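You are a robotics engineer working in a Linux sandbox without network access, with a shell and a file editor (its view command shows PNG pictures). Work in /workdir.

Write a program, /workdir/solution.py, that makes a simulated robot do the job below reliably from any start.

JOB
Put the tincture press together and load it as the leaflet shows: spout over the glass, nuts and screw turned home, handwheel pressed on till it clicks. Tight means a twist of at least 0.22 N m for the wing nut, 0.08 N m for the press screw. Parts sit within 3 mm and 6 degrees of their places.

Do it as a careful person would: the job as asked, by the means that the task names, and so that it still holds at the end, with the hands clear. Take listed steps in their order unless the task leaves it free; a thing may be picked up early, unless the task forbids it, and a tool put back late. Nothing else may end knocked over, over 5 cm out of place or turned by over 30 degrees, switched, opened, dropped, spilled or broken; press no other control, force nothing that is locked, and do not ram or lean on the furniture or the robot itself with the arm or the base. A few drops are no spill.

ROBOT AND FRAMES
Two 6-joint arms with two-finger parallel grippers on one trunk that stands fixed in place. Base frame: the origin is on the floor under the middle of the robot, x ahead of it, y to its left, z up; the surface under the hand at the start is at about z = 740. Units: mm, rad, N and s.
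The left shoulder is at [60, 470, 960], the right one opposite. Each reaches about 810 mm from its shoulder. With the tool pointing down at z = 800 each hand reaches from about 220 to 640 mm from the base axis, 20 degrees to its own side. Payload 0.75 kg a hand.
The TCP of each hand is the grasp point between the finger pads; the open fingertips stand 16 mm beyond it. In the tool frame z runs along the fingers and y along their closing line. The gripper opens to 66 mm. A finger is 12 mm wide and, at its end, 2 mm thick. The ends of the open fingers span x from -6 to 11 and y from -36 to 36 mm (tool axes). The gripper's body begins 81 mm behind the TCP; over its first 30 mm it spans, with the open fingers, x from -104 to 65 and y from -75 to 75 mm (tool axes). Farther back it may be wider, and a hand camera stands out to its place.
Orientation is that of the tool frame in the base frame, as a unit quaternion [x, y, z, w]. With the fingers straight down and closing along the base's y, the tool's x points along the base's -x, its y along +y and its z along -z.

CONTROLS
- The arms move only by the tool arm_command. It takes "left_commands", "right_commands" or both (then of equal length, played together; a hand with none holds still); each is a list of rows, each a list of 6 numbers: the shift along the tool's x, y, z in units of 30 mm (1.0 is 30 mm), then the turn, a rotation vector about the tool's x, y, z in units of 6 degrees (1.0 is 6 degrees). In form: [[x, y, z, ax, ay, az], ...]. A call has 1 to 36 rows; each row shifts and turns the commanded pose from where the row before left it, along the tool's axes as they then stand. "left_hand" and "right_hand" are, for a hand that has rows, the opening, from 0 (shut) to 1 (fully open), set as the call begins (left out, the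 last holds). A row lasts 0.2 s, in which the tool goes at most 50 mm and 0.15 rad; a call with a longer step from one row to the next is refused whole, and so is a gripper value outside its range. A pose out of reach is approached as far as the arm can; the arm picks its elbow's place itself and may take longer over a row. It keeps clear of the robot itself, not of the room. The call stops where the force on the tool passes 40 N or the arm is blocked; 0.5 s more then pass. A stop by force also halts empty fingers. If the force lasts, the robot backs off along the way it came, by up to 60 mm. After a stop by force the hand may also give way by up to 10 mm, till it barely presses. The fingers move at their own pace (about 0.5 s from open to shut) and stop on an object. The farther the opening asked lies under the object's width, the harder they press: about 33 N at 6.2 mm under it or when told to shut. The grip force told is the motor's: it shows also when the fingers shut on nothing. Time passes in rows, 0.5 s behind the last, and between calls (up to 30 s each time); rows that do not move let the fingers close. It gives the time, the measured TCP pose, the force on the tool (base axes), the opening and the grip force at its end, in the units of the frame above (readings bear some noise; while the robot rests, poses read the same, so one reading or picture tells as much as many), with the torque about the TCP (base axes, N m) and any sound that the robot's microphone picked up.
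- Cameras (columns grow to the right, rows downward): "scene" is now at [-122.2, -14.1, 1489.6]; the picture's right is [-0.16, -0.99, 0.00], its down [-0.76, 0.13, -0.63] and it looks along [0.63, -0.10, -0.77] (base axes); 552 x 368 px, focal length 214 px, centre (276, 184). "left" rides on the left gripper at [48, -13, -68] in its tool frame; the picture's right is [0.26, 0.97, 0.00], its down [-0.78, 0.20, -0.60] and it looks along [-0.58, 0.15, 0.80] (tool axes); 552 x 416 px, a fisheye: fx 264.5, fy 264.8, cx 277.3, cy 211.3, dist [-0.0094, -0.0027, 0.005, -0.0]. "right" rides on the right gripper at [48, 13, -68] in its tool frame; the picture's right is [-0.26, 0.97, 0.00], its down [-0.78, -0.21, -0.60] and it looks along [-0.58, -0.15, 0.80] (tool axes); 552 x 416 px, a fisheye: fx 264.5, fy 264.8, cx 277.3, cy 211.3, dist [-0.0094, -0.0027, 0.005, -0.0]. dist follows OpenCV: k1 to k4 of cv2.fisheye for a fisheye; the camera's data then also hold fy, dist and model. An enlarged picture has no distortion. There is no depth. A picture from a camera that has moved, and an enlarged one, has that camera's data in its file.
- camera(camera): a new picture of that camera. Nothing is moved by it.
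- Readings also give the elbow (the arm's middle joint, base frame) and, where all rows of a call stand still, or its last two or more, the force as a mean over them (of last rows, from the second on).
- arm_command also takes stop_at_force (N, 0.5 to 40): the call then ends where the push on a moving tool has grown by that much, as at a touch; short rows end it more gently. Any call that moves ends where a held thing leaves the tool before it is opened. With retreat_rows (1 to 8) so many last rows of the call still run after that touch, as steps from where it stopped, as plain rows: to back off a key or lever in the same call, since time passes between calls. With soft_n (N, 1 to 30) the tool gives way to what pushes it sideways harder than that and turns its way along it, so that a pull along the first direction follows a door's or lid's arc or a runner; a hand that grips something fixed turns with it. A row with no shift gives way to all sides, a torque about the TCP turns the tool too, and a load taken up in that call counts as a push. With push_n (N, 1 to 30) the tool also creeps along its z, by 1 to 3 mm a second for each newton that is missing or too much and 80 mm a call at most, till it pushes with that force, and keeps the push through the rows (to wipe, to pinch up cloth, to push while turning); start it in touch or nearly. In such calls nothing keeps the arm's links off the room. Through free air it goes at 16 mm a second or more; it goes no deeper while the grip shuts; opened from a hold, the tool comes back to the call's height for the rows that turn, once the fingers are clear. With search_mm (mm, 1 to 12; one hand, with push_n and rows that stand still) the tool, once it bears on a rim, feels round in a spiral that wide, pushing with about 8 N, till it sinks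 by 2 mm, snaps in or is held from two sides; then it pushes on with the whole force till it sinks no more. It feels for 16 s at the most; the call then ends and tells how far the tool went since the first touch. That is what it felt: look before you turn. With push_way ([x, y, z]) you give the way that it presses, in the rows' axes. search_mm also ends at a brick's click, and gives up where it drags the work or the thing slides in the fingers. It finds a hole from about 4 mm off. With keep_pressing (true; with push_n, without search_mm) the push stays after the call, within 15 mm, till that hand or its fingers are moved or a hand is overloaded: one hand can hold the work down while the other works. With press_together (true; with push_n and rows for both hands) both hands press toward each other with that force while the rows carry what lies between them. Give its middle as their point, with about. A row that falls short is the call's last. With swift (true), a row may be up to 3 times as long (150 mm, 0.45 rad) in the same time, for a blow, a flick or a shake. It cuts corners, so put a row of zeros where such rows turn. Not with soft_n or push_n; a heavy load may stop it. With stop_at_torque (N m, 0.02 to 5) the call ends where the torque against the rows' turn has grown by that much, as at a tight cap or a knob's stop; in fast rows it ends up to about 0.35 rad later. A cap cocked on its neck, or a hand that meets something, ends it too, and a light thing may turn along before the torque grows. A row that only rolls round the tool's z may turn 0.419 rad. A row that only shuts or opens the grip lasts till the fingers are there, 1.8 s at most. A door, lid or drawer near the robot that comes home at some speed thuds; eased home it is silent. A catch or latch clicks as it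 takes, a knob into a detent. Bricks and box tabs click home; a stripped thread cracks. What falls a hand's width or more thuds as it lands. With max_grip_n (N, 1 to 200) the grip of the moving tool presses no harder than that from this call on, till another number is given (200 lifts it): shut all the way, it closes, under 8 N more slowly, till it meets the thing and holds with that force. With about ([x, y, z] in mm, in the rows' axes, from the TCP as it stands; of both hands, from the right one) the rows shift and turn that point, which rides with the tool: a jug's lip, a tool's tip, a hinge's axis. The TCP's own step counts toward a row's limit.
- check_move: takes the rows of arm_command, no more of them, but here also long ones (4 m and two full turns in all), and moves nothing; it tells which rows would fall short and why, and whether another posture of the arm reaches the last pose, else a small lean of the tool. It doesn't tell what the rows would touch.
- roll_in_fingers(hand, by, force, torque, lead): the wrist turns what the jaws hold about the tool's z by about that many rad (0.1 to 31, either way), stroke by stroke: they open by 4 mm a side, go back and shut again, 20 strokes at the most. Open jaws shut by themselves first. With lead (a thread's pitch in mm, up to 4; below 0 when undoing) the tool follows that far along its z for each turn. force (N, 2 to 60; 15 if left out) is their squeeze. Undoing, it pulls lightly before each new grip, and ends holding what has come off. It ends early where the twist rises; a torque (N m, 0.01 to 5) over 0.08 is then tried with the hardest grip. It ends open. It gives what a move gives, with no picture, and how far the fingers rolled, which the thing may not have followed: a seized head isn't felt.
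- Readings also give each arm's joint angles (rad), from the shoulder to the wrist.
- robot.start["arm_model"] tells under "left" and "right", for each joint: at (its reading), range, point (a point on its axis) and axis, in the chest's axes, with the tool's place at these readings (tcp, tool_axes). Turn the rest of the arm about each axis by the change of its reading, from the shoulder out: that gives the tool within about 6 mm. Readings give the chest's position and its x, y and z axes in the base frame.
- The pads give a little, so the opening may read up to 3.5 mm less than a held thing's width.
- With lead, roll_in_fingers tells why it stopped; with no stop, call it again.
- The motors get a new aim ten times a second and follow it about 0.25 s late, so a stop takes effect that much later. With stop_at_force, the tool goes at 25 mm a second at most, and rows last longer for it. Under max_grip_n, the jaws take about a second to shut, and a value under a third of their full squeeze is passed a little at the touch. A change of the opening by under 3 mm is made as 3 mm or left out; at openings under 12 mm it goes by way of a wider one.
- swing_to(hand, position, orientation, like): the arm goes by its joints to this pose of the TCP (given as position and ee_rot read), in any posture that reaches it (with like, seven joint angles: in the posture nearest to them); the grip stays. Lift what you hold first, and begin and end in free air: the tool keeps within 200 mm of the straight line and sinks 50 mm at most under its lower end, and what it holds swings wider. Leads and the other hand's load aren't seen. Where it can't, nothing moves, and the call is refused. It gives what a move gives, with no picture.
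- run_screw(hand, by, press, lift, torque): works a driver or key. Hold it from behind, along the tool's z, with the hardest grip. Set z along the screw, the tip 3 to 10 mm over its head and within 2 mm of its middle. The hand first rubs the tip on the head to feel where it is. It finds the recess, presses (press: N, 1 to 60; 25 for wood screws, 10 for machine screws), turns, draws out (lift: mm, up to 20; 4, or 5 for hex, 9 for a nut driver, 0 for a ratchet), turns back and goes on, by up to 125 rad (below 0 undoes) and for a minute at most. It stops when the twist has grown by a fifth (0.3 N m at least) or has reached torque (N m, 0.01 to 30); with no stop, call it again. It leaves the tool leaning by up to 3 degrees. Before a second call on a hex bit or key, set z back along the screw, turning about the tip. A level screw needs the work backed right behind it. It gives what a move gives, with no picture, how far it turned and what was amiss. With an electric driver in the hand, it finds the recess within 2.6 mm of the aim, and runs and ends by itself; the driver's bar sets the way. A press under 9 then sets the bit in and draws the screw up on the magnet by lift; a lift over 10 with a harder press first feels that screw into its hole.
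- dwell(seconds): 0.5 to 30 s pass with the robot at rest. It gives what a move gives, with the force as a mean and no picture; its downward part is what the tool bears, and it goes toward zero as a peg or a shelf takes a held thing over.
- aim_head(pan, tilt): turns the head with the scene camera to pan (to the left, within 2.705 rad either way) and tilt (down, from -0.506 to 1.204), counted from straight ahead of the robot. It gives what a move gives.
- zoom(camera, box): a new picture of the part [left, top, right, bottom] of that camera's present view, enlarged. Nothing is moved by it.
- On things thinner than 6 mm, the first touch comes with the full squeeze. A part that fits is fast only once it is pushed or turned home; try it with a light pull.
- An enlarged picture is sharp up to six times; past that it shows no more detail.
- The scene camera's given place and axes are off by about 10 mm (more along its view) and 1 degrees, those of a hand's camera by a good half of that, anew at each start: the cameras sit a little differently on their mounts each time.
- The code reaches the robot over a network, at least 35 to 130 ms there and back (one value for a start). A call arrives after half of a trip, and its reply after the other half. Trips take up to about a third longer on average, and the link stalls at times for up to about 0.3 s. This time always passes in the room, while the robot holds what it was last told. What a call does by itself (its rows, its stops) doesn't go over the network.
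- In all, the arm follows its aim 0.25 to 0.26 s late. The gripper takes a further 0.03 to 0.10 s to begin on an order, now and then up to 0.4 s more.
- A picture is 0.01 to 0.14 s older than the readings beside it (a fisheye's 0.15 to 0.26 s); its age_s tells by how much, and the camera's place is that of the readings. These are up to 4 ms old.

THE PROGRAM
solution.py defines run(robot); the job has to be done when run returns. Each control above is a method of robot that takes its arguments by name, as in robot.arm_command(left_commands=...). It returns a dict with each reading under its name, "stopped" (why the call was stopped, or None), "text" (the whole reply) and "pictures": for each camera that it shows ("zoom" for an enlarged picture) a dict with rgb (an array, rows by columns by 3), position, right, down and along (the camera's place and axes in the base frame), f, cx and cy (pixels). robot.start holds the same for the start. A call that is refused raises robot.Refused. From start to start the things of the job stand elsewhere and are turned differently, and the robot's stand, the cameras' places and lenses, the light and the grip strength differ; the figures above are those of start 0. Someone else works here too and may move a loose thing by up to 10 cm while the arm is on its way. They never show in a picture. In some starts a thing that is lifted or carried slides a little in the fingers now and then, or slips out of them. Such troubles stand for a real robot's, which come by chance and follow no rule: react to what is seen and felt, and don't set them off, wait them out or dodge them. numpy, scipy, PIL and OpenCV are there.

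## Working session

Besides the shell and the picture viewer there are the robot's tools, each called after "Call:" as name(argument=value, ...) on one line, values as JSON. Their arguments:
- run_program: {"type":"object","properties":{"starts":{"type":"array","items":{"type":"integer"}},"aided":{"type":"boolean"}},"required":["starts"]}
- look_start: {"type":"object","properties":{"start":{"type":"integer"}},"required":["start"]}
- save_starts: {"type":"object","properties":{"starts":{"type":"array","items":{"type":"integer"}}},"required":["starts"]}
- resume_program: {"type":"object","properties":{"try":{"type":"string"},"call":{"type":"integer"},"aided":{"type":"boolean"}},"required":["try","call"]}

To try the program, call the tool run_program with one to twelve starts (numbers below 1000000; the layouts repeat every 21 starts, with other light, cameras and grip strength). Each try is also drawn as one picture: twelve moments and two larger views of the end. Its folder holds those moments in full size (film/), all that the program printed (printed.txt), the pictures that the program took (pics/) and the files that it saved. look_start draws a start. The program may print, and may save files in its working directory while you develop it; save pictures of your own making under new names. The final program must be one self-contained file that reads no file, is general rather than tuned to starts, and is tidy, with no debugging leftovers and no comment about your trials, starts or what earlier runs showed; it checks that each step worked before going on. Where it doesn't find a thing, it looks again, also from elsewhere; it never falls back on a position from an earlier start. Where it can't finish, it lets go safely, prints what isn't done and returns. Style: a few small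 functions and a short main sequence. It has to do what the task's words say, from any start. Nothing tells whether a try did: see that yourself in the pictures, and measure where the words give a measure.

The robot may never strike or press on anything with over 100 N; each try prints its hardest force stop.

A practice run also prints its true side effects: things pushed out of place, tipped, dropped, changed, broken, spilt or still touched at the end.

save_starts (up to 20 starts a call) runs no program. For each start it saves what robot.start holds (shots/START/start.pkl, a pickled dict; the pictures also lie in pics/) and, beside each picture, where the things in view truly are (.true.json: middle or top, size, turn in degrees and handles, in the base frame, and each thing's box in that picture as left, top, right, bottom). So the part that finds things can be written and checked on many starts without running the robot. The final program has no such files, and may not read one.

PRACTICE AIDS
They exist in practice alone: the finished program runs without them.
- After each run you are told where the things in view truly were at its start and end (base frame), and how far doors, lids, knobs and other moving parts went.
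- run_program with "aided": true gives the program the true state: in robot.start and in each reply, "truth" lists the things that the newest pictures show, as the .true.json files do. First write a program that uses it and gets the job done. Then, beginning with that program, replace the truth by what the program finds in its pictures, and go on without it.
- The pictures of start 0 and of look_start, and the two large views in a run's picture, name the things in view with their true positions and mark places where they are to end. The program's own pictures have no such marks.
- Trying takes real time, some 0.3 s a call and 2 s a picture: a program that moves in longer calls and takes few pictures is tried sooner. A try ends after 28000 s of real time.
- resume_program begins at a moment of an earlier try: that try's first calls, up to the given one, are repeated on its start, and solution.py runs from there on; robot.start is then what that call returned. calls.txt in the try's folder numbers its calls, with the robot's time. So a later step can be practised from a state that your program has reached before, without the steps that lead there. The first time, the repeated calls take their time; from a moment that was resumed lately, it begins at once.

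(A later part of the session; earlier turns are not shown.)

```bash
cd /workdir && cat src/3_camera.py src/4_shapes.py src/5_vision.py
```

```text
# ---------------------------------------------------------------- cameras

class Lens:
    """The projection of one picture, fisheye or not, and the camera's pose as the robot gives it."""

    def __init__(self, picture):
        self.focal = np.array([picture["f"], picture.get("fy", picture["f"])])
        self.centre = np.array([picture["cx"], picture["cy"]]) - 0.5
        self.size = np.array(picture["rgb"].shape[1::-1])
        self.bulge = picture["dist"] if picture.get("model") == "fisheye" else None
        axes = Rotation.from_matrix(np.transpose([picture[k] for k in ("right", "down", "along")]))
        self.given = twist(np.r_[picture["position"], axes.as_rotvec()])

    def project(self, X):
        if self.bulge is None:
            return self.centre + self.focal * X[..., :2] / np.maximum(X[..., 2:], 1e-3)
        off = np.hypot(X[..., :1], X[..., 1:2]) + 1e-9
        angle = np.minimum(np.arctan2(off, X[..., 2:]), 1.6)
        return self.centre + self.focal * X[..., :2] * angle * np.polyval([*self.bulge[::-1], 1], angle**2) / off

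    def shows(self, pixels, margin=3):
        return np.all((pixels >= margin) & (pixels < self.size - 1 - margin), -1)


# ---------------------------------------------------------------- shapes

def circle(r, z, x=0, y=0, n=48):
    return np.c_[x + r * np.cos(around(n)), y + r * np.sin(around(n)), np.full(n, z)]


def rectangle(x0, x1, y0, y1, z):
    return np.array([(x0, y0, z), (x1, y0, z), (x1, y1, z), (x0, y1, z)], float)


def prism(outline, other_z):
    return np.vstack([outline, outline * [1, 1, 0] + [0, 0, other_z]])


def cylinder(r, z0, z1, x=0, y=0):
    return prism(circle(r, z0, x, y, 20), z1)


def upright(r, z0, z1):
    return r, (0, 0, z0), (0, 0, z1)


def edge(corners, closed=True, far_side=False):
    """Rows of point, direction and a flag for edges that only show where they face away from the eye."""
    corners = np.array(corners, float)
    corners = np.vstack([corners, corners[:1]]) if closed else corners
    marks = np.r_[0, np.cumsum(norm(np.diff(corners, axis=0), axis=1))]
    count = int(2.6 * np.sqrt(marks[-1])) + 1
    wanted = (np.arange(count) + 0.5) / count * marks[-1]
    points = resample(corners, marks, wanted)
    along = resample(corners, marks, wanted + 0.01) - points
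    return np.c_[points, along / norm(along, axis=1)[:, None], np.full(count, far_side)]


class Solid:
    """A convex body, with a convex hollow if it has one."""

    def __init__(self, corners, hollow=None):
        self.corners, self.hollow = np.array(corners, float), None if hollow is None else Solid(hollow)
        self.faces = np.unique(ConvexHull(self.corners).equations.round(4), axis=0)

    def span(self, points, eye, grow):
        """The stretch of each line from a point (0) to the eye (1) that lies inside."""
        room = grow - self.faces[:, 3] - points @ self.faces[:, :3].T
        rate = (eye - points) @ self.faces[:, :3].T + 1e-9
        return (np.where(rate < 0, room / rate, 0).max(1).clip(0, None),
                np.where(rate > 0, room / rate, 1).min(1).clip(None, 1))

    def hides(self, points, eye, grow=-0.4):
        enter, leave = self.span(points, eye, grow)
        if self.hollow is None:
            return enter < leave
        first, last = self.hollow.span(points, eye, -grow)
        return (enter < leave) & ((first > enter) | (last < leave))


def tube(outer, inner, z0, z1, y=0):
    return Solid(cylinder(outer, z0, z1, 0, y), cylinder(inner + 0.2, z0 - 1, z1 + 1, 0, y))


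@dataclass(eq=False)
class Grasp:
    tool: np.ndarray    # the tool's pose in the part's frame
    width: float
    opening: float
    firm: bool = True   # fit to mount the part with, not just to shift it on the table


def grasps(y, z, yaws, floor, width, opening, tilts=(0, 0.2, 0.4, 0.6, 0.8), firm=True, frame=np.eye(4)):
    """Grasps at a point y from the axis, turned round the axis and tilted, with the fingertips above a floor."""
    yaw, tilt = mesh(yaws, np.unique(np.r_[tilts, np.negative(tilts)]))
    depth = np.minimum((z - floor - 6 * abs(np.sin(tilt))) / np.cos(tilt), 12)
    tools = frame @ pose(z=z, yaw=yaw) @ pose(y=y, pitch=PI + tilt) @ pose(x=-3.5, z=depth - FINGERTIP)
    return [Grasp(tool, width, opening, firm) for tool in tools]


@dataclass(eq=False)
class Shape:
    """What a part looks like and how it is held. Its origin is the middle of its underside."""
    name: str
    colour: str
    face: float                                     # the height over the table at which that colour shows
    solids: list
    edges: list
    rounds: list = field(default_factory=list)      # the radius and the two ends of each cylinder
    grasps: list = field(default_factory=list)
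    turns: int = 0                                  # its symmetry about z; 0 for a round part
    spin: float = 0                                 # how far it may have turned about z unnoticed
    rests: list = field(default_factory=lambda: [np.eye(4)])
    squeeze: float = 200
    support: float = 0.55                           # the share of its edges that a good picture shows

    def __post_init__(self):
        self.edges = np.vstack(self.edges)
        self.corners = np.vstack([solid.corners for solid in self.solids])
        self.cloud = np.vstack([self.corners, self.edges[:, :3]])
        self.height = self.corners[:, 2].max()
        self.radius = norm(self.corners[:, :2], axis=1).max()

    def middle(self, T):
        """The upright frame at the middle of the shape at T."""
        return pose(*place(T, np.array([[0, 0, self.height / 2]]))[0], heading(T))

    def yaws(self, step):
        """The turns about z that look different."""
        return np.arange(0, 2 * PI / self.turns - 1e-6, step) if self.turns else np.zeros(1)

    def outline(self, eye):
        """The points and directions of the edges that an eye in the shape's frame sees."""
        rows = [self.edges]
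        for r, *ends in self.rounds:
            axis = unit(np.subtract(*ends))
            side = np.cross(axis, eye - ends[0])
            share = min(r / norm(side), 1)
            for sign in (-1, 1):
                rows.append(edge(ends + r * (sign * np.sqrt(1 - share**2) * unit(side)
                                             + share * unit(np.cross(side, axis))), False))
        rows = np.vstack(rows)
        faces_eye = np.sum((eye - rows[:, :3]) * np.cross(rows[:, 3:6], [0, 0, 1]), 1) > 0
        rows = rows[~(faces_eye & (rows[:, 6] > 0))]
        rows = rows[~self.hides(rows[:, :3], eye)]
        return rows[:, :3], rows[:, 3:6]

    def hides(self, points, eye, grow=-0.4):
        return np.any([solid.hides(points, eye, grow) for solid in self.solids], 0) & (self.colour != "clear")


def rim_edges(outer, inner, z0, z1, y):
    return [edge(circle(outer, z0, 0, y)), edge(circle(outer, z1, 0, y), far_side=True),
            edge(circle(inner, z0, 0, y)), edge(circle(inner, z1, 0, y)[::-1], far_side=True)]


AXIS_Y, GLASS_Y, POSTS = 26.8, -57.6, (-75, 75)
BLOCK = rectangle(-93.8, 93.8, -30, 83.4, 53.9)
WING = np.array([(8.5, 0, 2.1), (12, 0, 4.2), (20, 0, 12), (20, 0, 21), (14, 0, 22), (7, 0, 11)])
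WINGS = [WING * [side, 1, 1] for side in (-1, 1)]
LYING = pose(z=8.5, roll=PI / 2) @ pose(z=-11)
SPOKE = np.array([(11, -6, 19), (23, -8, 19), (29, -4.5, 19), (29, 4.5, 19), (23, 8, 19), (11, 6, 19)], float)
SPOKES = place(pose(yaw=around(4)), SPOKE)
HEXAGON = place(pose(yaw=PI / 6), circle(12.7, 102, n=6))
ANY_WAY = around(24)

BASE = Shape(
    "base", "blue", 54, turns=1,
    solids=[Solid(prism(BLOCK, 6)), Solid(prism(rectangle(-100, 100, -86, 86, 6), 0))]
    + [Solid(cylinder(r, 55, top, x, AXIS_Y)) for x in POSTS for r, top in ((7, 175), (4, 209))]
    + [tube(55.3, 50.5, 55, 59, y=AXIS_Y), tube(25.5, 21.7, 7, 10.5, y=GLASS_Y)],
    edges=[edge(BLOCK), edge(BLOCK * [1, 1, 0] + [0, 0, 8.5]), edge(rectangle(-100, 100, -86, 86, 6))]
    + [edge([corner, corner * [1, 1, 0] + [0, 0, 8]], False) for corner in BLOCK]
    + rim_edges(55.3, 50.5, 55.5, 59.3, AXIS_Y) + rim_edges(25.5, 21.8, 7.4, 10.8, GLASS_Y)
    + [edge(circle(r, z, x, AXIS_Y)) for x in POSTS for r, z in ((7, 55), (7, 175), (3, 209))],
    rounds=[(r, (x, AXIS_Y, z0), (x, AXIS_Y, z1)) for x in POSTS for r, z0, z1 in ((7, 55, 175), (4, 175, 207))],
    grasps=[grasp for x in POSTS for grasp in grasps(0, 135, ANY_WAY, 60, 14, 60, (0.5, 0.65, 0.8), frame=pose(x, AXIS_Y))])
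GLASS = Shape(
    "glass", "clear", 26,
    solids=[Solid(cylinder(21, 0, 44))],
    edges=[edge(circle(r, z)) for r, z in ((21, 44), (17.7, 44), (21, 0.5))]
    + [edge(circle(21, z)[::-1], far_side=True) for z in (38.4, 40.6)], rounds=[upright(21, 2, 42)],
    grasps=grasps(0, 33, ANY_WAY, 23, 42, 62))
PAN = Shape(
    "pan", "bright", 10, turns=1, spin=0.08,
    solids=[Solid(cylinder(50, 0, 3)), tube(50, 46.2, 3, 18), Solid(cylinder(3.7, 3, 13)),
            Solid(place(pose(0, -50, 8.8, roll=PI / 2), cylinder(2.7, 0, 36)))],
    edges=[edge(circle(50, 18)), edge(circle(46.2, 18)), edge(circle(2.6, 13)),
           edge(place(pose(0, -45.9, 8.8, roll=PI / 2), circle(2.5, 0)))],
    rounds=[(2.7, (0, -52, 8.8), (0, -79, 8.8))],
    grasps=grasps(48, 13, ANY_WAY[np.cos(ANY_WAY) > -0.85], 6.5, 4, 24)
    + grasps(-48, 13, ANY_WAY[np.cos(ANY_WAY) < 0.85], 6.5, 4, 24))
DISC = Shape(
    "disc", "bright", 10,
    solids=[tube(29, 4.2, 0, 10)],
    edges=[edge(circle(29, 8.8)), edge(circle(29, 0)), edge(circle(4.4, 10))],
    grasps=grasps(0, 7, ANY_WAY, 2, 58, 66))
SLEEVE = Shape(
    "sleeve", "bright", 65,
    solids=[tube(33, 29.5, 0, 65)],
    edges=[edge(circle(33, 65)), edge(circle(29.5, 63.8))], rounds=[upright(33, 2, 63)],
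    grasps=grasps(31.3, 57, ANY_WAY, 45, 3.5, 24) + grasps(-31.3, 57, ANY_WAY, 45, 3.5, 24))
BUNDLE = Shape(
    "bundle", "herb", 36, squeeze=5, support=0.4,
    solids=[Solid(cylinder(26, 0, 40))],
    edges=[edge(circle(24.5, 40))], rounds=[upright(26.5, 8, 32)],
    grasps=grasps(0, 32, ANY_WAY, 24, 53, 66))
PLATE = Shape(
    "plate", "dark", 10,
    solids=[Solid(cylinder(29, 0, 7.7)), Solid(cylinder(12, 7, 34))],
    edges=[edge(circle(29, 7.7)), edge(circle(29, 0.3)), edge(circle(12, 34)), edge(circle(9, 34))],
    rounds=[upright(12, 8, 33)],
    grasps=grasps(0, 27, ANY_WAY, 17, 24, 46))
BAR = Shape(
    "crossbar", "green", 16, turns=2, spin=0.05,
    solids=[Solid(prism(rectangle(-92, 92, -15, 15, 16), 0)), Solid(cylinder(12, 16, 22))],
    edges=[edge(rectangle(-92, 92, -15, 15, 16)), edge(rectangle(-92, 92, -15, 15, 0)),
           edge(circle(12, 22)), edge(circle(7.3, 22)), edge(circle(12, 16))]
    + [edge(circle(r, z, x)) for x in POSTS for r, z in ((5.5, 16), (4.5, 15))],
    grasps=grasps(0, 10, around(2), 3, 30, 54) + grasps(0, 20, ANY_WAY, 17, 24, 44, (0.4, 0.55, 0.7), False))
FRAME = Shape(
    "base with crossbar", "blue", 54, rounds=BASE.rounds,
    solids=BASE.solids + [Solid(solid.corners + [0, AXIS_Y, 175]) for solid in BAR.solids],
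    edges=[BASE.edges[abs(BASE.edges[:, 2] - 57.5) > 2.2], BAR.edges + [0, AXIS_Y, 175, 0, 0, 0, 0]])
NUT = Shape(
    "wing nut", "bright", 9, turns=2, spin=0.18, support=0.45, rests=[LYING, np.eye(4)],
    solids=[Solid(cylinder(8.5, 0, 11))] + [Solid(np.vstack([w + [0, 1.75, 0], w - [0, 1.75, 0]])) for w in WINGS],
    edges=[edge(circle(r, z)) for r in (8.5, 5.1) for z in (0, 11.1)]
    + [edge(w[k:k + 2] + [0, y, 0], False) for w in WINGS for y in (-1.75, 1.75) for k in range(5)],
    rounds=[upright(8.45, 0, 11)],
    grasps=grasps(0, 16, around(2) + PI / 2, 4, 40, 56, (0, 0.2, 0.4, 0.6))
    + grasps(0, 8.5, around(2) + PI / 2, -1, 40, 58, (0.7, 0.85), False, inv(LYING) @ pose(y=-5.5))
    + grasps(0, 8.5, around(2), 2, 13, 36, (0, 0.3, 0.55, 0.8), False, inv(LYING) @ pose(y=5.5)))
SCREW = Shape(
    "press screw", "bright", 110, turns=2, spin=0.2,
    solids=[Solid(prism(HEXAGON, 86)), Solid(prism(rectangle(-4, 4, -4, 4, 110), 102)),
            Solid(cylinder(5.8, 42, 86)), Solid(cylinder(4.5, 0, 42))],
    edges=[edge(HEXAGON), edge(HEXAGON - [0, 0, 16]), edge(rectangle(-4, 4, -4, 4, 109)),
           edge(rectangle(-4, 4, -4, 4, 102))]
    + [edge([corner, corner - [0, 0, 16]], False) for corner in HEXAGON],
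    rounds=[upright(5.8, 43, 85), upright(4.5, 2, 41)],
    grasps=grasps(0, 96, around(6) + PI / 2, 87, 22, 44))
WHEEL = Shape(
    "handwheel", "red", 18, turns=4, spin=0.12,
    solids=[Solid(cylinder(11, 0, 20))] + [Solid(prism(spoke, 9)) for spoke in SPOKES],
    edges=[edge(circle(10, 20)), edge(circle(11, 0))]
    + [edge(spoke - [0, 0, 1], False, True) for spoke in SPOKES] + [edge(spoke - [0, 0, 10], False) for spoke in SPOKES],
    grasps=grasps(0, 14, around(4), 7, 58, 66))
HOLDER = Shape(
    "holder", "pine", 40, turns=4, spin=0.08,
    solids=[Solid(prism(rectangle(-30, 30, -30, 30, 40), 0))],
    edges=[edge(rectangle(-30, 30, -30, 30, 40)), edge(rectangle(-30, 30, -30, 30, 0))]
    + [edge([corner, corner - [0, 0, 40]], False) for corner in rectangle(-30, 30, -30, 30, 40)])

FINGER = np.array([(x, y, z) for z, xs, ys in ((15.7, (-0.7, 9.5), (0, 1.5)), (-41, (-22, 26), (4, 22)),
                                               (-48, (-26, 30), (4, 28)), (-71, (-20, 24), (5, 29)))
                   for x in xs for y in ys], float)
FINGERS = [Solid(FINGER * [1, side, 1]) for side in (-1, 1)]
FINGER_LINE = np.array([(-12.7, 2.7, -18.3), (-0.7, 0, 15.7), (9.5, 0, 15.4), (9.5, 1.2, 15.4), (19.1, 12, -23.3)])
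OPEN_FINGERS = Shape(
    "fingers", "dark", 0, solids=[Solid(cylinder(1, 0, 1))],
    edges=[edge((FINGER_LINE[k:k + 2] + [0, WIDEST / 2, 0]) * [1, side, 1], False) for k in (0, 1, 3) for side in (-1, 1)])


# ---------------------------------------------------------------- seeing

class View(Lens):
    """One picture from a hand camera."""

    def __init__(self, arm, picture):
        super().__init__(picture)
        self.arm, self.read, self.gap = arm, arm.read, arm.gap
        self.in_tool = inv(arm.forward(self.read)) @ self.given
        self.rgb = picture["rgb"].astype(np.float32) / 255
        self.blurred, self.maps = {}, {}

    def pose_for(self, offsets, mount_error):
        return self.arm.forward(self.read + offsets) @ twist(mount_error) @ self.in_tool

    @property
    def pose(self):
        return self.pose_for(self.arm.offsets, self.arm.mount_error)

    @property
    def tool(self):
        return self.pose @ inv(self.arm.camera)

    def outline(self, shape, T, others=()):
        """Visible edge points of a shape at T, in its own frame, with their pixels and normals."""
        to_camera = inv(self.pose) @ T
        eye = inv(to_camera)[:3, 3]
        points, along = shape.outline(eye)
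        seen = self.arm.clear(self, place(to_camera, points), self.gap) | (shape is OPEN_FINGERS)
        for other, at in others:
            to_other = inv(at) @ T
            seen &= ~other.hides(place(to_other, points), place(to_other, eye[None])[0], 0.2)
        points, along = points[seen], along[seen]
        pixels = self.project(place(to_camera, points))
        run = self.project(place(to_camera, points + 0.1 * along)) - pixels
        return points, pixels, run[:, ::-1] * [1, -1] / (norm(run, axis=1)[:, None] + 1e-9)

    def scale(self, T):
        return self.focal[0] / norm(T[:3, 3] - self.pose[:3, 3])

    def smooth(self, size):
        if size not in self.blurred:
            self.blurred[size] = cv2.GaussianBlur(np.sqrt(self.rgb + 0.01), (0, 0), 0.7 * size)
        return self.blurred[size]

    def edge_maps(self, spread):
        """For eight directions, how strong an edge lies within `spread` pixels."""
        if spread not in self.maps:
            dx, dy = (cv2.Scharr(self.smooth(1), cv2.CV_32F, *d) / 32 for d in ((1, 0), (0, 1)))
            xx, xy, yy = (np.einsum("ijk,ijk->ij", a, b) for a, b in ((dx, dx), (dx, dy), (dy, dy)))
            maps = []
            for c, s in zip(np.cos(around(16)[:8]), np.sin(around(16)[:8])):
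                along = (c * c * xx + 2 * c * s * xy + s * s * yy) / (xx + yy + 1e-9)
                strength = np.clip(np.sqrt(xx + yy) * 20 - 0.2, 0, 1) * along**4
                strength = cv2.dilate(strength.astype(np.float32), np.ones((spread | 1, spread | 1)))
                maps.append(np.pad(cv2.GaussianBlur(strength, (0, 0), spread / 2)[1:-1, 1:-1], 1))
            self.maps[spread] = np.array(maps)
        return self.maps[spread]

    def edge_merit(self, shape, T, moves, blur, others):
        """For each of the poses T @ moves, how much of the shape's outline the picture shows."""
        points, _, normals = (a[::2] for a in self.outline(shape, T, others))
        maps = self.edge_maps(2 ** int(np.log2(np.clip(blur * self.scale(T), 1, 32)) + 0.5))
        pixels = self.project(place(inv(self.pose) @ T @ moves, points))
        u, v = np.moveaxis(np.clip(pixels + 0.5, 0, self.size - 1).astype(int), -1, 0)
        direction = np.round(np.arctan2(normals[:, 1], normals[:, 0]) * 8 / PI).astype(int) % 8
        return maps[direction, v, u].sum(1)

    def nearest_edges(self, pixels, normals, window):
        """The distance along each normal to the likeliest edge within the window, and whether there is one."""
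        size = 2 ** int(np.log2(max(window / 3, 1)))
        offs = np.arange(-window - size, window + size + 0.01, size / 2)
        across = normals[:, None, ::-1] * [1, -1]
        line = pixels[:, None] + offs[:, None] * normals[:, None]
        colours = sum(sample(self.smooth(size), line + k * size * across) for k in (-1.5, 0, 1.5)) / 3
        slope = norm(gaussian_filter1d(colours, 1.0, axis=1, order=1, mode="nearest"), axis=2) * 1.15
        before, peak, after = slope[:, :-2], slope[:, 1:-1], slope[:, 2:]
        merit = ((peak >= before) & (peak > after)) * np.minimum(peak, 0.06) * np.exp(-1.4 * (offs[1:-1] / window) ** 2)
        best = np.arange(len(pixels)), merit.argmax(1)
        shift = (before[best] - after[best]) / (before[best] - 2 * peak[best] + after[best] - 1e-9)
        return offs[1:-1][best[1]] + size / 4 * np.clip(shift, -1, 1), (merit[best] > 0) & (peak[best] > 0.011)


def sample(image, pixels):
    return cv2.remap(image, pixels.astype(np.float32), None, cv2.INTER_LINEAR, borderMode=cv2.BORDER_REPLICATE)


def search(view, shape, T, modes, others):
    """The mix of the modes (rows of small moves) that best lays the shape on the picture's edges."""
    trials = np.vstack([np.zeros(len(modes)), RANDOM.normal(size=(4000, len(modes)))])
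    for blur in np.geomspace(max(abs(modes[:3, :3]).max() / 2.5, 1), 0.6, 7):
        moves = twist(trials @ modes)
        merit = view.edge_merit(shape, T @ moves[0], inv(moves[0]) @ moves, blur, others)
        best = trials[np.argsort(-merit * np.exp(-0.005 * np.sum(trials**2, 1)))[:30]]
        scatter = RANDOM.multivariate_normal(np.zeros(len(modes)), 0.3 * np.cov(best.T), 1200)
        trials = np.vstack([best, np.tile(best, (40, 1)) + scatter])
    return best[0]


def fit(view, shape, T, doubt, others=(), axes=None, windows=(2, 1.5, 1, 0.6, 0.6)):
    """The pose of a shape that is expected within `doubt` of T, along and about the axes of a frame.

    Gives the pose and the share of the visible edges that were found there.
    """
    axes = inv(T) @ (shape.middle(T) if axes is None else axes)
    modes = np.vstack([untwist(axes @ twist(1e-3 * np.diag(doubt)) @ inv(axes)) / 1e-3, [0, 0, 0, 0, 0, shape.spin]])
    mix, support = search(view, shape, T, modes, others), 0.0
    for window in windows:
        points, pixels, normals = view.outline(shape, T @ twist(mix @ modes), others)
        if len(points) < 8:
            return T, 0.0
        reach = max(window * view.scale(T), 2)
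        offs, found = view.nearest_edges(pixels, normals, reach)
        moved = view.project(place(inv(view.pose) @ T @ twist((mix + 1e-3 * np.eye(len(mix))) @ modes), points))
        rates = np.sum((moved - pixels) * normals, -1) / 1e-3
        weights = found / (1 + (offs / (0.4 * reach)) ** 2) ** 2 / (0.7 * reach) ** 2
        mix = mix + np.linalg.solve(np.eye(len(mix)) + rates * weights @ rates.T, rates @ (weights * offs) - mix)
        support = np.sum(found & (abs(offs) < 0.5 * reach)) / max(len(points), 25)
    return T @ twist(mix @ modes), support


def calibrate(arms, sightings, bases):
    """Find the joint offsets, camera mounts and base poses that explain where the cameras saw the base.

    A sighting is a view, the base's pose in its camera's frame and that pose's number in `bases`.
    """
    def misses(x):
        frames = pose(x[24::3], x[25::3], TABLE, x[26::3]) @ pose(0, AXIS_Y, 100)
        out = []
        for arm, values in zip(arms, x[:24].reshape(2, 12)):
            out.append(values / np.repeat([0.015, 0.04, 6, 0.006], 3))
            out.append((twist(values[6:]) @ arm.mount @ arm.fingers_seen)[:3, 3] / 0.3)
            own = [(v.read, v.in_tool @ seen @ pose(0, AXIS_Y, 100), n) for v, seen, n in sightings if v.arm is arm]
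            if own:
                read, seen, number = map(np.array, zip(*own))
                found = arm.forward(read + values[:6]) @ twist(values[6:]) @ seen
                out.append((untwist(inv(frames[number]) @ found) / np.repeat([0.7, 0.0025], 3)).ravel())
        return np.concatenate(out)

    start = np.concatenate([np.r_[arm.offsets, arm.mount_error] for arm in arms]
                           + [(*T[:2, 3], heading(T)) for T in bases])
    x = least_squares(misses, start, loss="soft_l1", f_scale=2, x_scale="jac", ftol=1e-5).x
    for arm, values in zip(arms, x[:24].reshape(2, 12)):
        arm.offsets, arm.mount_error = values[:6], values[6:]
    bases[:] = pose(x[24::3], x[25::3], TABLE, x[26::3])
```

```bash
cd /workdir && cat src/6_room.py src/7_finding.py src/8_bench.py
```

```text
# ---------------------------------------------------------------- room to move

CELL, MAP_CORNER, MAP_SIZE = 2.0, np.array([-60, -840]), np.array([420, 840])
MAP_X, MAP_Y = np.indices(MAP_SIZE) * CELL + MAP_CORNER[:, None, None]
MARGINS = np.array([0, 2, 4, 6, 10, 14, 20, 30])
CROWDING = np.array([np.inf, np.inf, 30, 16, 9, 5, 2.5, 1, 0])      # the cost of keeping just so many margins


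def cells(points):
    index = np.clip((points[..., :2] - MAP_CORNER) / CELL + 0.5, 0, MAP_SIZE - 1).astype(np.int32)
    return index[..., 0], index[..., 1]


def footprint(points):
    hull = cv2.convexHull(np.ascontiguousarray(np.transpose(cells(points)[::-1])))
    return cv2.fillConvexPoly(np.zeros(MAP_SIZE, np.uint8), hull, 1) > 0


def covered(solid, T):
    cover = footprint(place(T, solid.corners))
    return cover & ~footprint(place(T, solid.hollow.corners)) if solid.hollow and lean(T) < 0.3 else cover


def widen(image, radius):
    size = 2 * int(radius / CELL) + 1
    return cv2.dilate(image, cv2.getStructuringElement(cv2.MORPH_ELLIPSE, (size, size)))


def depth_inside(mask):
    return cv2.distanceTransform(np.uint8(mask), cv2.DIST_L2, 5) * CELL


def lattice(xs, ys, zs, spacing=11):
    """Points all over the two z faces of a box."""
    return np.transpose(mesh(*(np.linspace(a, b, int((b - a) / spacing) + 2) for a, b in (xs, ys)), zs))


FINGER_POINTS = np.vstack([lattice((-2 - 0.35 * back, 10 + 0.3 * back), (0, 2 + 0.33 * back), [FINGERTIP - back])
                           for back in (0, 8, 18, 30, 44, 60)])
HAND_POINTS = np.vstack([lattice((-38, 30), (-77, 77), (-75, -102)), lattice((42, 66), (-28, 28), (-73, -95)),
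                         lattice((-116, -45), (-25, 25), (-100, -142)), lattice((-35, 35), (-35, 35), (-150, -220), 24)])
FOREARM_POINTS = np.vstack([circle(42, z, n=8) for z in range(60, 320, 25)])


class Terrain:
    """The heights of what stands on the table, and of what may stand beyond the stretch that the parts lie on."""

    def __init__(self, things, beyond):
        from_shoulder = np.hypot(MAP_X - 60, abs(MAP_Y) - 470)
        height = TABLE + np.select([from_shoulder < 75, from_shoulder < 115, MAP_X < 160], [270, 110, 75], -8)
        height = height.astype(np.float32)
        for shape, T in things:
            for solid in shape.solids:
                cover = covered(solid, T)
                height[cover] = np.maximum(height[cover], place(T, solid.corners)[:, 2].max())
        self.levels = np.stack([widen(height, margin) for margin in MARGINS], -1).astype(np.int16)
        self.unknown = TABLE + np.select([beyond < 70, abs(MAP_Y) > 630, MAP_X > 260], [-8, 900, 275], -8)
        self.free = depth_inside((beyond < 20) & (height < TABLE))

    def crowding(self, arm, q, opening, load=np.zeros((0, 3)), drop=0):
        """For each set of joint angles, a cost that grows as the arm and its load come near to things."""
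        costs, opening = [np.zeros(0)], np.broadcast_to(opening, len(q))
        for first in range(0, len(q), 300):
            some = slice(first, first + 300)
            tools, fingers = arm.forward(q[some]), FINGER_POINTS + opening[some, None, None] * [0, 0.5, 0]
            body = np.hstack([place(tools, HAND_POINTS), place(arm.elbow(q[some]), FOREARM_POINTS)]) - [0, 0, 6]
            points = np.hstack([body, place(tools, fingers), place(tools, fingers * [1, -1, 1]), place(tools, load)])
            spots, z = cells(points), points[..., 2] - drop
            kept = np.all(z[..., None] > self.levels[spots] - 0.5, 1).sum(1)
            costs.append(CROWDING[kept] + 0.3 * np.sum(z < self.unknown[spots], 1))
        return np.concatenate(costs)

    def route(self, arm, goal, load=np.zeros((0, 3))):
        """Joint angles that lift the tool, swing it over what is in the way and lower it onto the goal."""
        ends, best = (arm.planned, goal), (np.inf, None)
        for level in np.arange(max(T[2, 3] for T in ends), TABLE + 480, 20):
            up, down = (arm.inverse(pose(z=np.linspace(0, level - T[2, 3], 12)) @ T) for T in ends)
            up, down = arm.within_limits(up, arm.plan), arm.within_limits(down, down[0])
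            across = np.linspace(up[-1], down[-1], int(abs(up[-1] - down[-1]).max() / 0.04) + 2)
            cost = (min(self.crowding(arm, across, arm.gap, load, 18).max(), 200) + 0.06 * (level - TABLE)
                    + 0.3 * min(self.crowding(arm, np.vstack([up[2:], down[2:]]), arm.gap, load).max(), 200))
            if cost < best[0]:
                best = cost, np.vstack([up, across, down[::-1]])
            if best[0] < 0.06 * (level + 20 - TABLE):
                break
        return best[1]

# ---------------------------------------------------------------- finding things by their colour

# Logarithms of redness, yellowness and brightness against the table's wood, and the spread of the last.
COLOURS = {"wood": (0, 0, 0, 0.5), "bright": (-0.24, -0.25, 0.85, 0.45), "clear": (-0.2, -0.18, 0.55, 0.7),
           "dark": (-0.21, -0.25, -0.95, 0.45), "herb": (-0.17, 0.02, 0.85, 0.4), "pine": (-0.06, 0.1, 0.6, 0.35),
           "blue": (-0.45, -0.45, 0.5, 0.5), "green": (-0.62, 0.03, 0.45, 0.5), "red": (0.72, -0.13, -0.25, 0.5)}
WORKTOP = (MAP_X > 170) & (MAP_X < 720) & (abs(MAP_Y) < 780)


def likeness(view, colours):
    """For each of the colours, how much each pixel looks like it."""
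    tones = np.log(cv2.GaussianBlur(view.rgb, (0, 0), 0.7) + 0.03) @ np.float32([[1, 0, 0], [-1, 1, 1], [0, -1, 0]])
    tones -= np.percentile(tones[::4, ::4], 88, (0, 1))
    for _ in range(3):
        wood = np.exp(-100 * (tones[..., 0] ** 2 + tones[..., 1] ** 2))
        tones -= np.tensordot(wood, tones) / wood.sum()
    tones[..., 2] -= cv2.blur(wood * tones[..., 2], (101, 101)) / (cv2.blur(wood, (101, 101)) + 0.01)
    for *middle, spread in map(COLOURS.get, colours):
        yield np.exp(-0.5 * (tones - middle) ** 2 @ np.array([0.07 + 0.2 * norm(middle[:2])] * 2 + [spread]) ** -2)


def unhidden(view, things):
    """The pixels that neither the fingers nor the known things cover."""
    mask = cv2.circle(np.zeros(view.rgb.shape[:2], np.float32), view.centre.astype(int).tolist(), 258, 1, -1)
    bodies = [place(view.tool @ pose(y=side * view.gap / 2), finger.corners) for side, finger in zip((-1, 1), FINGERS)]
    bodies = [(body[:, None] + body).reshape(-1, 3) / 2 for body in bodies]
    for body in bodies + [place(T, solid.corners) for shape, T in things for solid in shape.solids]:
        cv2.fillConvexPoly(mask, cv2.convexHull(view.project(place(inv(view.pose), body)).astype(np.int32)), 0)
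    return cv2.erode(mask, np.ones((5, 5)))


def from_above(views, shape, things):
    """Maps, at the height of the shape's face, of where the views show its colour and where they show wood."""
    total = np.zeros((*MAP_SIZE, 3), np.float32) + [0, 0.005, 0.05]
    for view in views:
        X = place(inv(view.pose), np.dstack([MAP_X, MAP_Y, np.full(MAP_SIZE, TABLE + shape.face)]))
        mask, pixels = unhidden(view, things), view.project(X)
        layers = np.dstack([*likeness(view, (shape.colour, "wood")), mask]) * mask[..., None]
        total += sample(layers, pixels) * (view.shows(pixels) * (400 / norm(X, axis=2)) ** 4)[..., None]
    for known, T in things:
        total[widen(np.uint8(footprint(place(T, known.corners))), 5) > 0] = 0, 0.8, 1
    return np.float32(total[..., 0] / total[..., 2]), np.float32(total[..., 1] / total[..., 2])


def stencils(shape, T):
    """Filters for the shape's face less its border, and for the table round it."""
    T, reach = pose(*MAP_CORNER + 200) @ T, int((shape.radius + 28) / CELL)
    crop = lambda mask: np.float32(mask[100 - reach:101 + reach, 100 - reach:101 + reach])
    face = crop(np.any([covered(solid, T) for solid in shape.solids if place(T, solid.corners)[:, 2].max() > shape.face - 12], 0))
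    whole = crop(np.any([footprint(place(T, solid.corners)) for solid in shape.solids], 0))
    border, ring = widen(face, 10) - widen(face, 2), widen(whole, 26) - widen(whole, 8)
    face *= 1 + 3 * widen(1 - face, 8)
    return face / face.sum() - border / border.sum(), ring / ring.sum()


def guesses(views, shape, things, count=3):
    """The likeliest poses of a shape on the table."""
    colour, wood = from_above(views, shape, things)
    turned = np.concatenate([pose(yaw=(around(16) if lean(rest) else shape.yaws(10 / shape.radius))) @ rest for rest in shape.rests])
    merits = np.array([cv2.filter2D(colour, -1, face) * cv2.filter2D(wood, -1, ring) * WORKTOP
                       for face, ring in (stencils(shape, T) for T in turned)])
    for _ in range(count):
        k, i, j = np.unravel_index(merits.argmax(), merits.shape)
        if merits[k, i, j] > 0.03:
            yield pose(MAP_X[i, j], MAP_Y[i, j], TABLE) @ turned[k]
        merits *= np.hypot(MAP_X - MAP_X[i, j], MAP_Y - MAP_Y[i, j]) > shape.radius + 10


def rivals(shape, T):
    """The poses that a rough look cannot tell from T."""
    if shape is NUT and T[2, 3] < TABLE + 20:
        return np.concatenate([pose(*NUT.middle(T)[:2, 3], TABLE, around(12)) @ rest for rest in NUT.rests])
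    return T @ pose(yaw=SCREW.yaws(PI / 6)) if shape is SCREW else [T]


# ---------------------------------------------------------------- the bench

@dataclass(eq=False)
class Part:
    shape: Shape
    seat: np.ndarray = None     # its place in the base's frame
    entry: float = 0            # how far above the seat it first meets what takes it
    drop: float = 0             # how far above the seat the fingers must let it go
    pitch: float = 0            # of its thread
    twist: float = 0            # at which it is tight, in N m
    pose: np.ndarray = None     # where in the room it was last
    lost: bool = True           # not known to lie there any more
    mounted: bool = False

    @property
    def corners(self):
        return place(self.pose, self.shape.corners)


class Bench:
    """The arms and all that is known about the table."""

    def __init__(self, robot):
        self.arms = [Arm(robot, name) for name in ("left", "right")]
        self.base, self.holder = Part(BASE), Part(HOLDER)
        self.parts = [Part(GLASS, pose(0, GLASS_Y, 8), 3), Part(PAN, pose(0, AXIS_Y, 56), 4),
                      Part(DISC, pose(0, AXIS_Y, 60), 10), Part(SLEEVE, pose(0, AXIS_Y, 60), 10),
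                      Part(BUNDLE, pose(0, AXIS_Y, 70), 55, 36), Part(PLATE, pose(0, AXIS_Y, 110), 15),
                      Part(BAR, pose(0, AXIS_Y, 175), 34),
                      *(Part(NUT, pose(x, AXIS_Y, 191), 18, 8, 1.25, 0.22) for x in POSTS),
                      Part(SCREW, pose(0, AXIS_Y, 138), 59, 15, 3, 0.08), Part(WHEEL, pose(0, AXIS_Y, 240), 8, 3)]
        self.bar, self.screw, self.wheel = self.parts[6], self.parts[9], self.parts[10]
        self.everything = [self.base, self.holder] + self.parts
        self.beyond = np.full(MAP_SIZE, np.inf)     # the distance from the stretch of table that the parts lie on
        self.sightings, self.bases, self.hold = [], [], None

    def things(self, *without):
        return [(part.shape, part.pose) for part in self.everything if not part.lost and part not in without]

    def put(self, part, T):
        """Note where a part is; what is mounted on the base goes with the base."""
        for other in self.parts:
            if other.mounted and part is self.base:
                other.pose = T @ inv(part.pose) @ other.pose
        part.pose, part.lost = T, False

    def terrain(self, *without):
        return Terrain(self.things(*without), self.beyond)

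    def mark_out(self):
        """Take the stretch that the things lie on for table, short of the leaflet behind it."""
        corners = np.vstack([part.corners for part in self.everything if not part.lost])
        low, high = corners.min(0), corners.max(0)
        self.beyond = depth_inside(~footprint(np.vstack([corners, rectangle(low[0], min(high[0], 520), low[1], high[1], 0)])))

    def from_shoulders(self, points):
        return norm(points[..., None, :2] - [arm.shoulder[:2] for arm in self.arms], axis=-1)

    def travel(self, arm, goal):
        """Take the tool to a pose in free air; the other arm makes way first."""
        for other in self.arms:
            if other is not arm:
                self.park(other)
        self.swing(arm, goal)

    def swing(self, arm, goal):
        load = self.hold.load if self.hold and self.hold.arm is arm else np.zeros((0, 3))
        arm.fly(arm.rows(self.terrain().route(arm, goal, load), 40), 0.6)

    def park(self, arm):
        home = pose(285, -470 * arm.side, 1080, 0, PI)
        if norm(arm.tool[:3, 3] - home[:3, 3]) > 30:
            self.swing(arm, home)

    def vantages(self, arm, point, far, steep, count=3000):
        """Joint angles, with their costs, from which the camera sees a point from the given range of distances."""
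        def draw(low, high):
            return RANDOM.uniform(low, high, count)

        cameras = (pose(*point, draw(-PI, PI), PI - steep * np.sqrt(draw(0, 1))) @ pose(z=-draw(*far), yaw=draw(-PI, PI))
                   @ pose(pitch=draw(-0.2, 0.2), roll=draw(-0.45, -0.05)))
        q = arm.inverse(cameras @ inv(arm.camera))
        q = q[arm.allows(q, 0.05)][:600]
        tilt = PI - lean(arm.forward(q)) if len(q) else 0
        return q, self.terrain().crowding(arm, q, WIDEST, drop=15) + 20 * np.maximum(tilt - 0.9, 0)

    def go_over(self, point, far, steep, arms):
        """Bring one of the cameras to where it looks down on a point; gives its arm."""
        options = []
        for arm in arms:
            q, costs = self.vantages(arm, point, far, steep)
            if len(q):
                cameras = arm.forward(q) @ arm.camera
                costs += (norm(cameras[:, :3, 3] - point, axis=1) / 2 + norm(cameras[:, :2, 3] - point[:2], axis=1)
                          + 20 * abs(q - arm.joints).max(1) + 400 * cameras[:, 2, 2]) / 20
                options.append((costs.min(), arm, q[costs.argmin()]))
        cost, arm, q = min(options, key=lambda option: option[0], default=(np.inf, None, None))
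        if not np.isfinite(cost):
            raise Setback("no camera can get a view there")
        self.travel(arm, arm.forward(q))
        return arm

    def survey_views(self):
        return [self.go_over(np.array([x, -arm.side * y, TABLE]), (340, 460), 0.6, [arm]).look()
                for arm in self.arms for x, y in ((300, 480), (520, 420), (560, 120), (300, 130))]

    def views_round(self, T):
        """Two wide views, from different sides, of the table under a pose."""
        middle = np.r_[np.clip(T[:2, 3], (260, -600), (560, 600)), TABLE]
        return [self.go_over(middle + [0, y, 0], (320, 460), 0.7, self.arms).look() for y in (-70, 70)]

    def find_fingers(self, views):
        """Fix each camera's place on its hand by where it sees the open fingers."""
        for arm in self.arms:
            seen = [inv(view.pose) @ fit(view, OPEN_FINGERS, view.tool, [6, 4, 7, 0, 0, 0], axes=view.tool)[0]
                    for view in views if view.arm is arm]
            arm.fingers_seen = np.median(seen, 0)
            arm.mount_error[:3] = -(arm.mount @ arm.fingers_seen)[:3, 3]

    def sight_base(self, count):
        """Look at the base from postures that differ widely, and calibrate the arms on it."""
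        views, bases = [], self.bases + [self.base.pose]
        for arm in self.arms:
            used = [view.read for view, _, _ in self.sightings if view.arm is arm] + [arm.read]
            q, costs = self.vantages(arm, self.base.pose[:3, 3] + [0, 0, 80], (260, 480), 1.0, 6000)
            far = norm(arm.forward(q)[:, :3, 3] - self.base.pose[:3, 3], axis=1)
            for _ in range(count):
                novelty = norm((q[:, None] - used) * [1, 1, 1, 1.5, 1.5, 0.5], axis=2).min(1)
                used.append(q[np.argmax(novelty - far / 300 - costs / 5)])
                self.travel(arm, arm.forward(used[-1]))
                views.append(arm.look(BASE, self.base.pose))
        for doubt in (0.3,) if self.bases else (1.4, 1, 0.4):
            fits = [fit(view, BASE, bases[-1], doubt * np.array([18, 18, 12, 0.035, 0.035, 0.05]), self.things(self.base),
                        windows=(3, 3, 2, 1.5, 1, 1, 1)) for view in views]
            found = [(view, inv(view.pose) @ T, len(self.bases)) for view, (T, support) in zip(views, fits) if support > 0.65]
            note("sight", np.array([support for _, support in fits]) * 100)
            if len(found) < count:
                raise Setback("the base could not be measured")
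            calibrate(self.arms, self.sightings + found, bases)
        self.sightings, self.bases = self.sightings + found, bases
        self.put(self.base, bases[-1])


def measure(bench, view, part, starts, doubt):
    """Fit a part to a view from each of the starting poses and note the best; gives how far the part has moved."""
    shape, whole, windows = part.shape, [part], (2, 1.5, 1, 0.6, 0.6)
    if part is bench.base:
        shape, whole = (FRAME, [part, bench.bar]) if bench.bar.mounted else (BASE, whole)
        windows = (3, 2, 1.5, 1, 1)
    others = bench.things(*whole) + ([(bench.hold.shape, bench.hold.pose)] if bench.hold else [])
    fits = [fit(view, shape, T, [*doubt[:5], max(doubt[5], 0.2 * (lean(T) > 0.5))], others, windows=windows) for T in starts]
    T, support = max(fits, key=lambda found: found[1])
    note("measure", part.shape.name, view.arm.name, "%.2f" % support, untwist(inv(part.pose) @ T) * DEG, np.sort([f[1] * 100 for f in fits])[::-1][1:6] if len(fits) > 1 else "")
    if support < shape.support:
        part.lost = True
        raise Setback(f"the {part.shape.name} is not where it was")
    if lean(T) > 0.5:   # a nut rocks on its hub, but it is grasped as if it lay level
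        T = NUT.middle(T) @ pose(z=-8.5) @ LYING
    shift = apart(T, part.pose)
    bench.put(part, T)
    return shift


def locate(bench, arm, part):
    """Measure a part's pose from where the hand is."""
    doubt = [4, 4, 3, 0.008, 0.008, 0.02] if part is bench.base else [6, 6, 4, 0.015, 0.015, 0]
    return measure(bench, arm.look(part.shape, part.pose), part, [part.pose], doubt)


def inspect(bench, part, guess):
    """Go and see whether a part lies at about the guessed pose."""
    bench.put(part, guess)
    try:
        arm = bench.go_over(part.shape.middle(guess)[:3, 3], (170 + part.shape.height, 450), 0.8, bench.arms)
        view = arm.look(part.shape, guess)
        measure(bench, view, part, rivals(part.shape, guess), [7, 7, 3, 0.008, 0.008, 0.06 * (part.shape.turns > 0)])
        measure(bench, view, part, [part.pose], [2, 2, 2, 0.01, 0.01, 0])
    except Setback:
        part.lost = True
    return not part.lost


def places_to_look(bench, part):
    """Where a lost part may be: at its last place, near there, or anywhere on the table."""
    last = part.pose
    if last is not None:
        yield last
    if part is bench.screw:
        find(bench, bench.holder)
        yield bench.holder.pose @ pose(z=8)
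        return
    if last is not None:
        yield from guesses(bench.views_round(last), part.shape, bench.things(part), 2)
    yield from guesses(bench.survey_views(), part.shape, bench.things(part), 4)


def find(bench, part):
    last = part.pose
    if not any(inspect(bench, part, guess) for guess in places_to_look(bench, part)):
        part.pose = last
        raise Setback(f"the {part.shape.name} cannot be found")


def survey(bench):
    """Look the table over, calibrate the arms on the base and find every part."""
    views = bench.survey_views()
    bench.find_fingers(views)
    clearest_first = [BASE, BAR, WHEEL, HOLDER, SCREW, PAN, SLEEVE, DISC, BUNDLE, PLATE, NUT, GLASS]
    for part in sorted(bench.everything, key=lambda part: clearest_first.index(part.shape)):
        if part is bench.screw:
            bench.put(part, bench.holder.pose @ pose(z=8))
            continue
        guess = next(guesses(views, part.shape, bench.things(part)), None)
        if guess is None:
            raise Setback(f"the {part.shape.name} is not in view")
        bench.put(part, guess)
        if part is bench.base:
            bench.sight_base(5)
    for part in sorted(bench.everything[1:], key=lambda part: -part.pose[1, 3]):
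        inspect(bench, part, part.pose)
    bench.mark_out()
```

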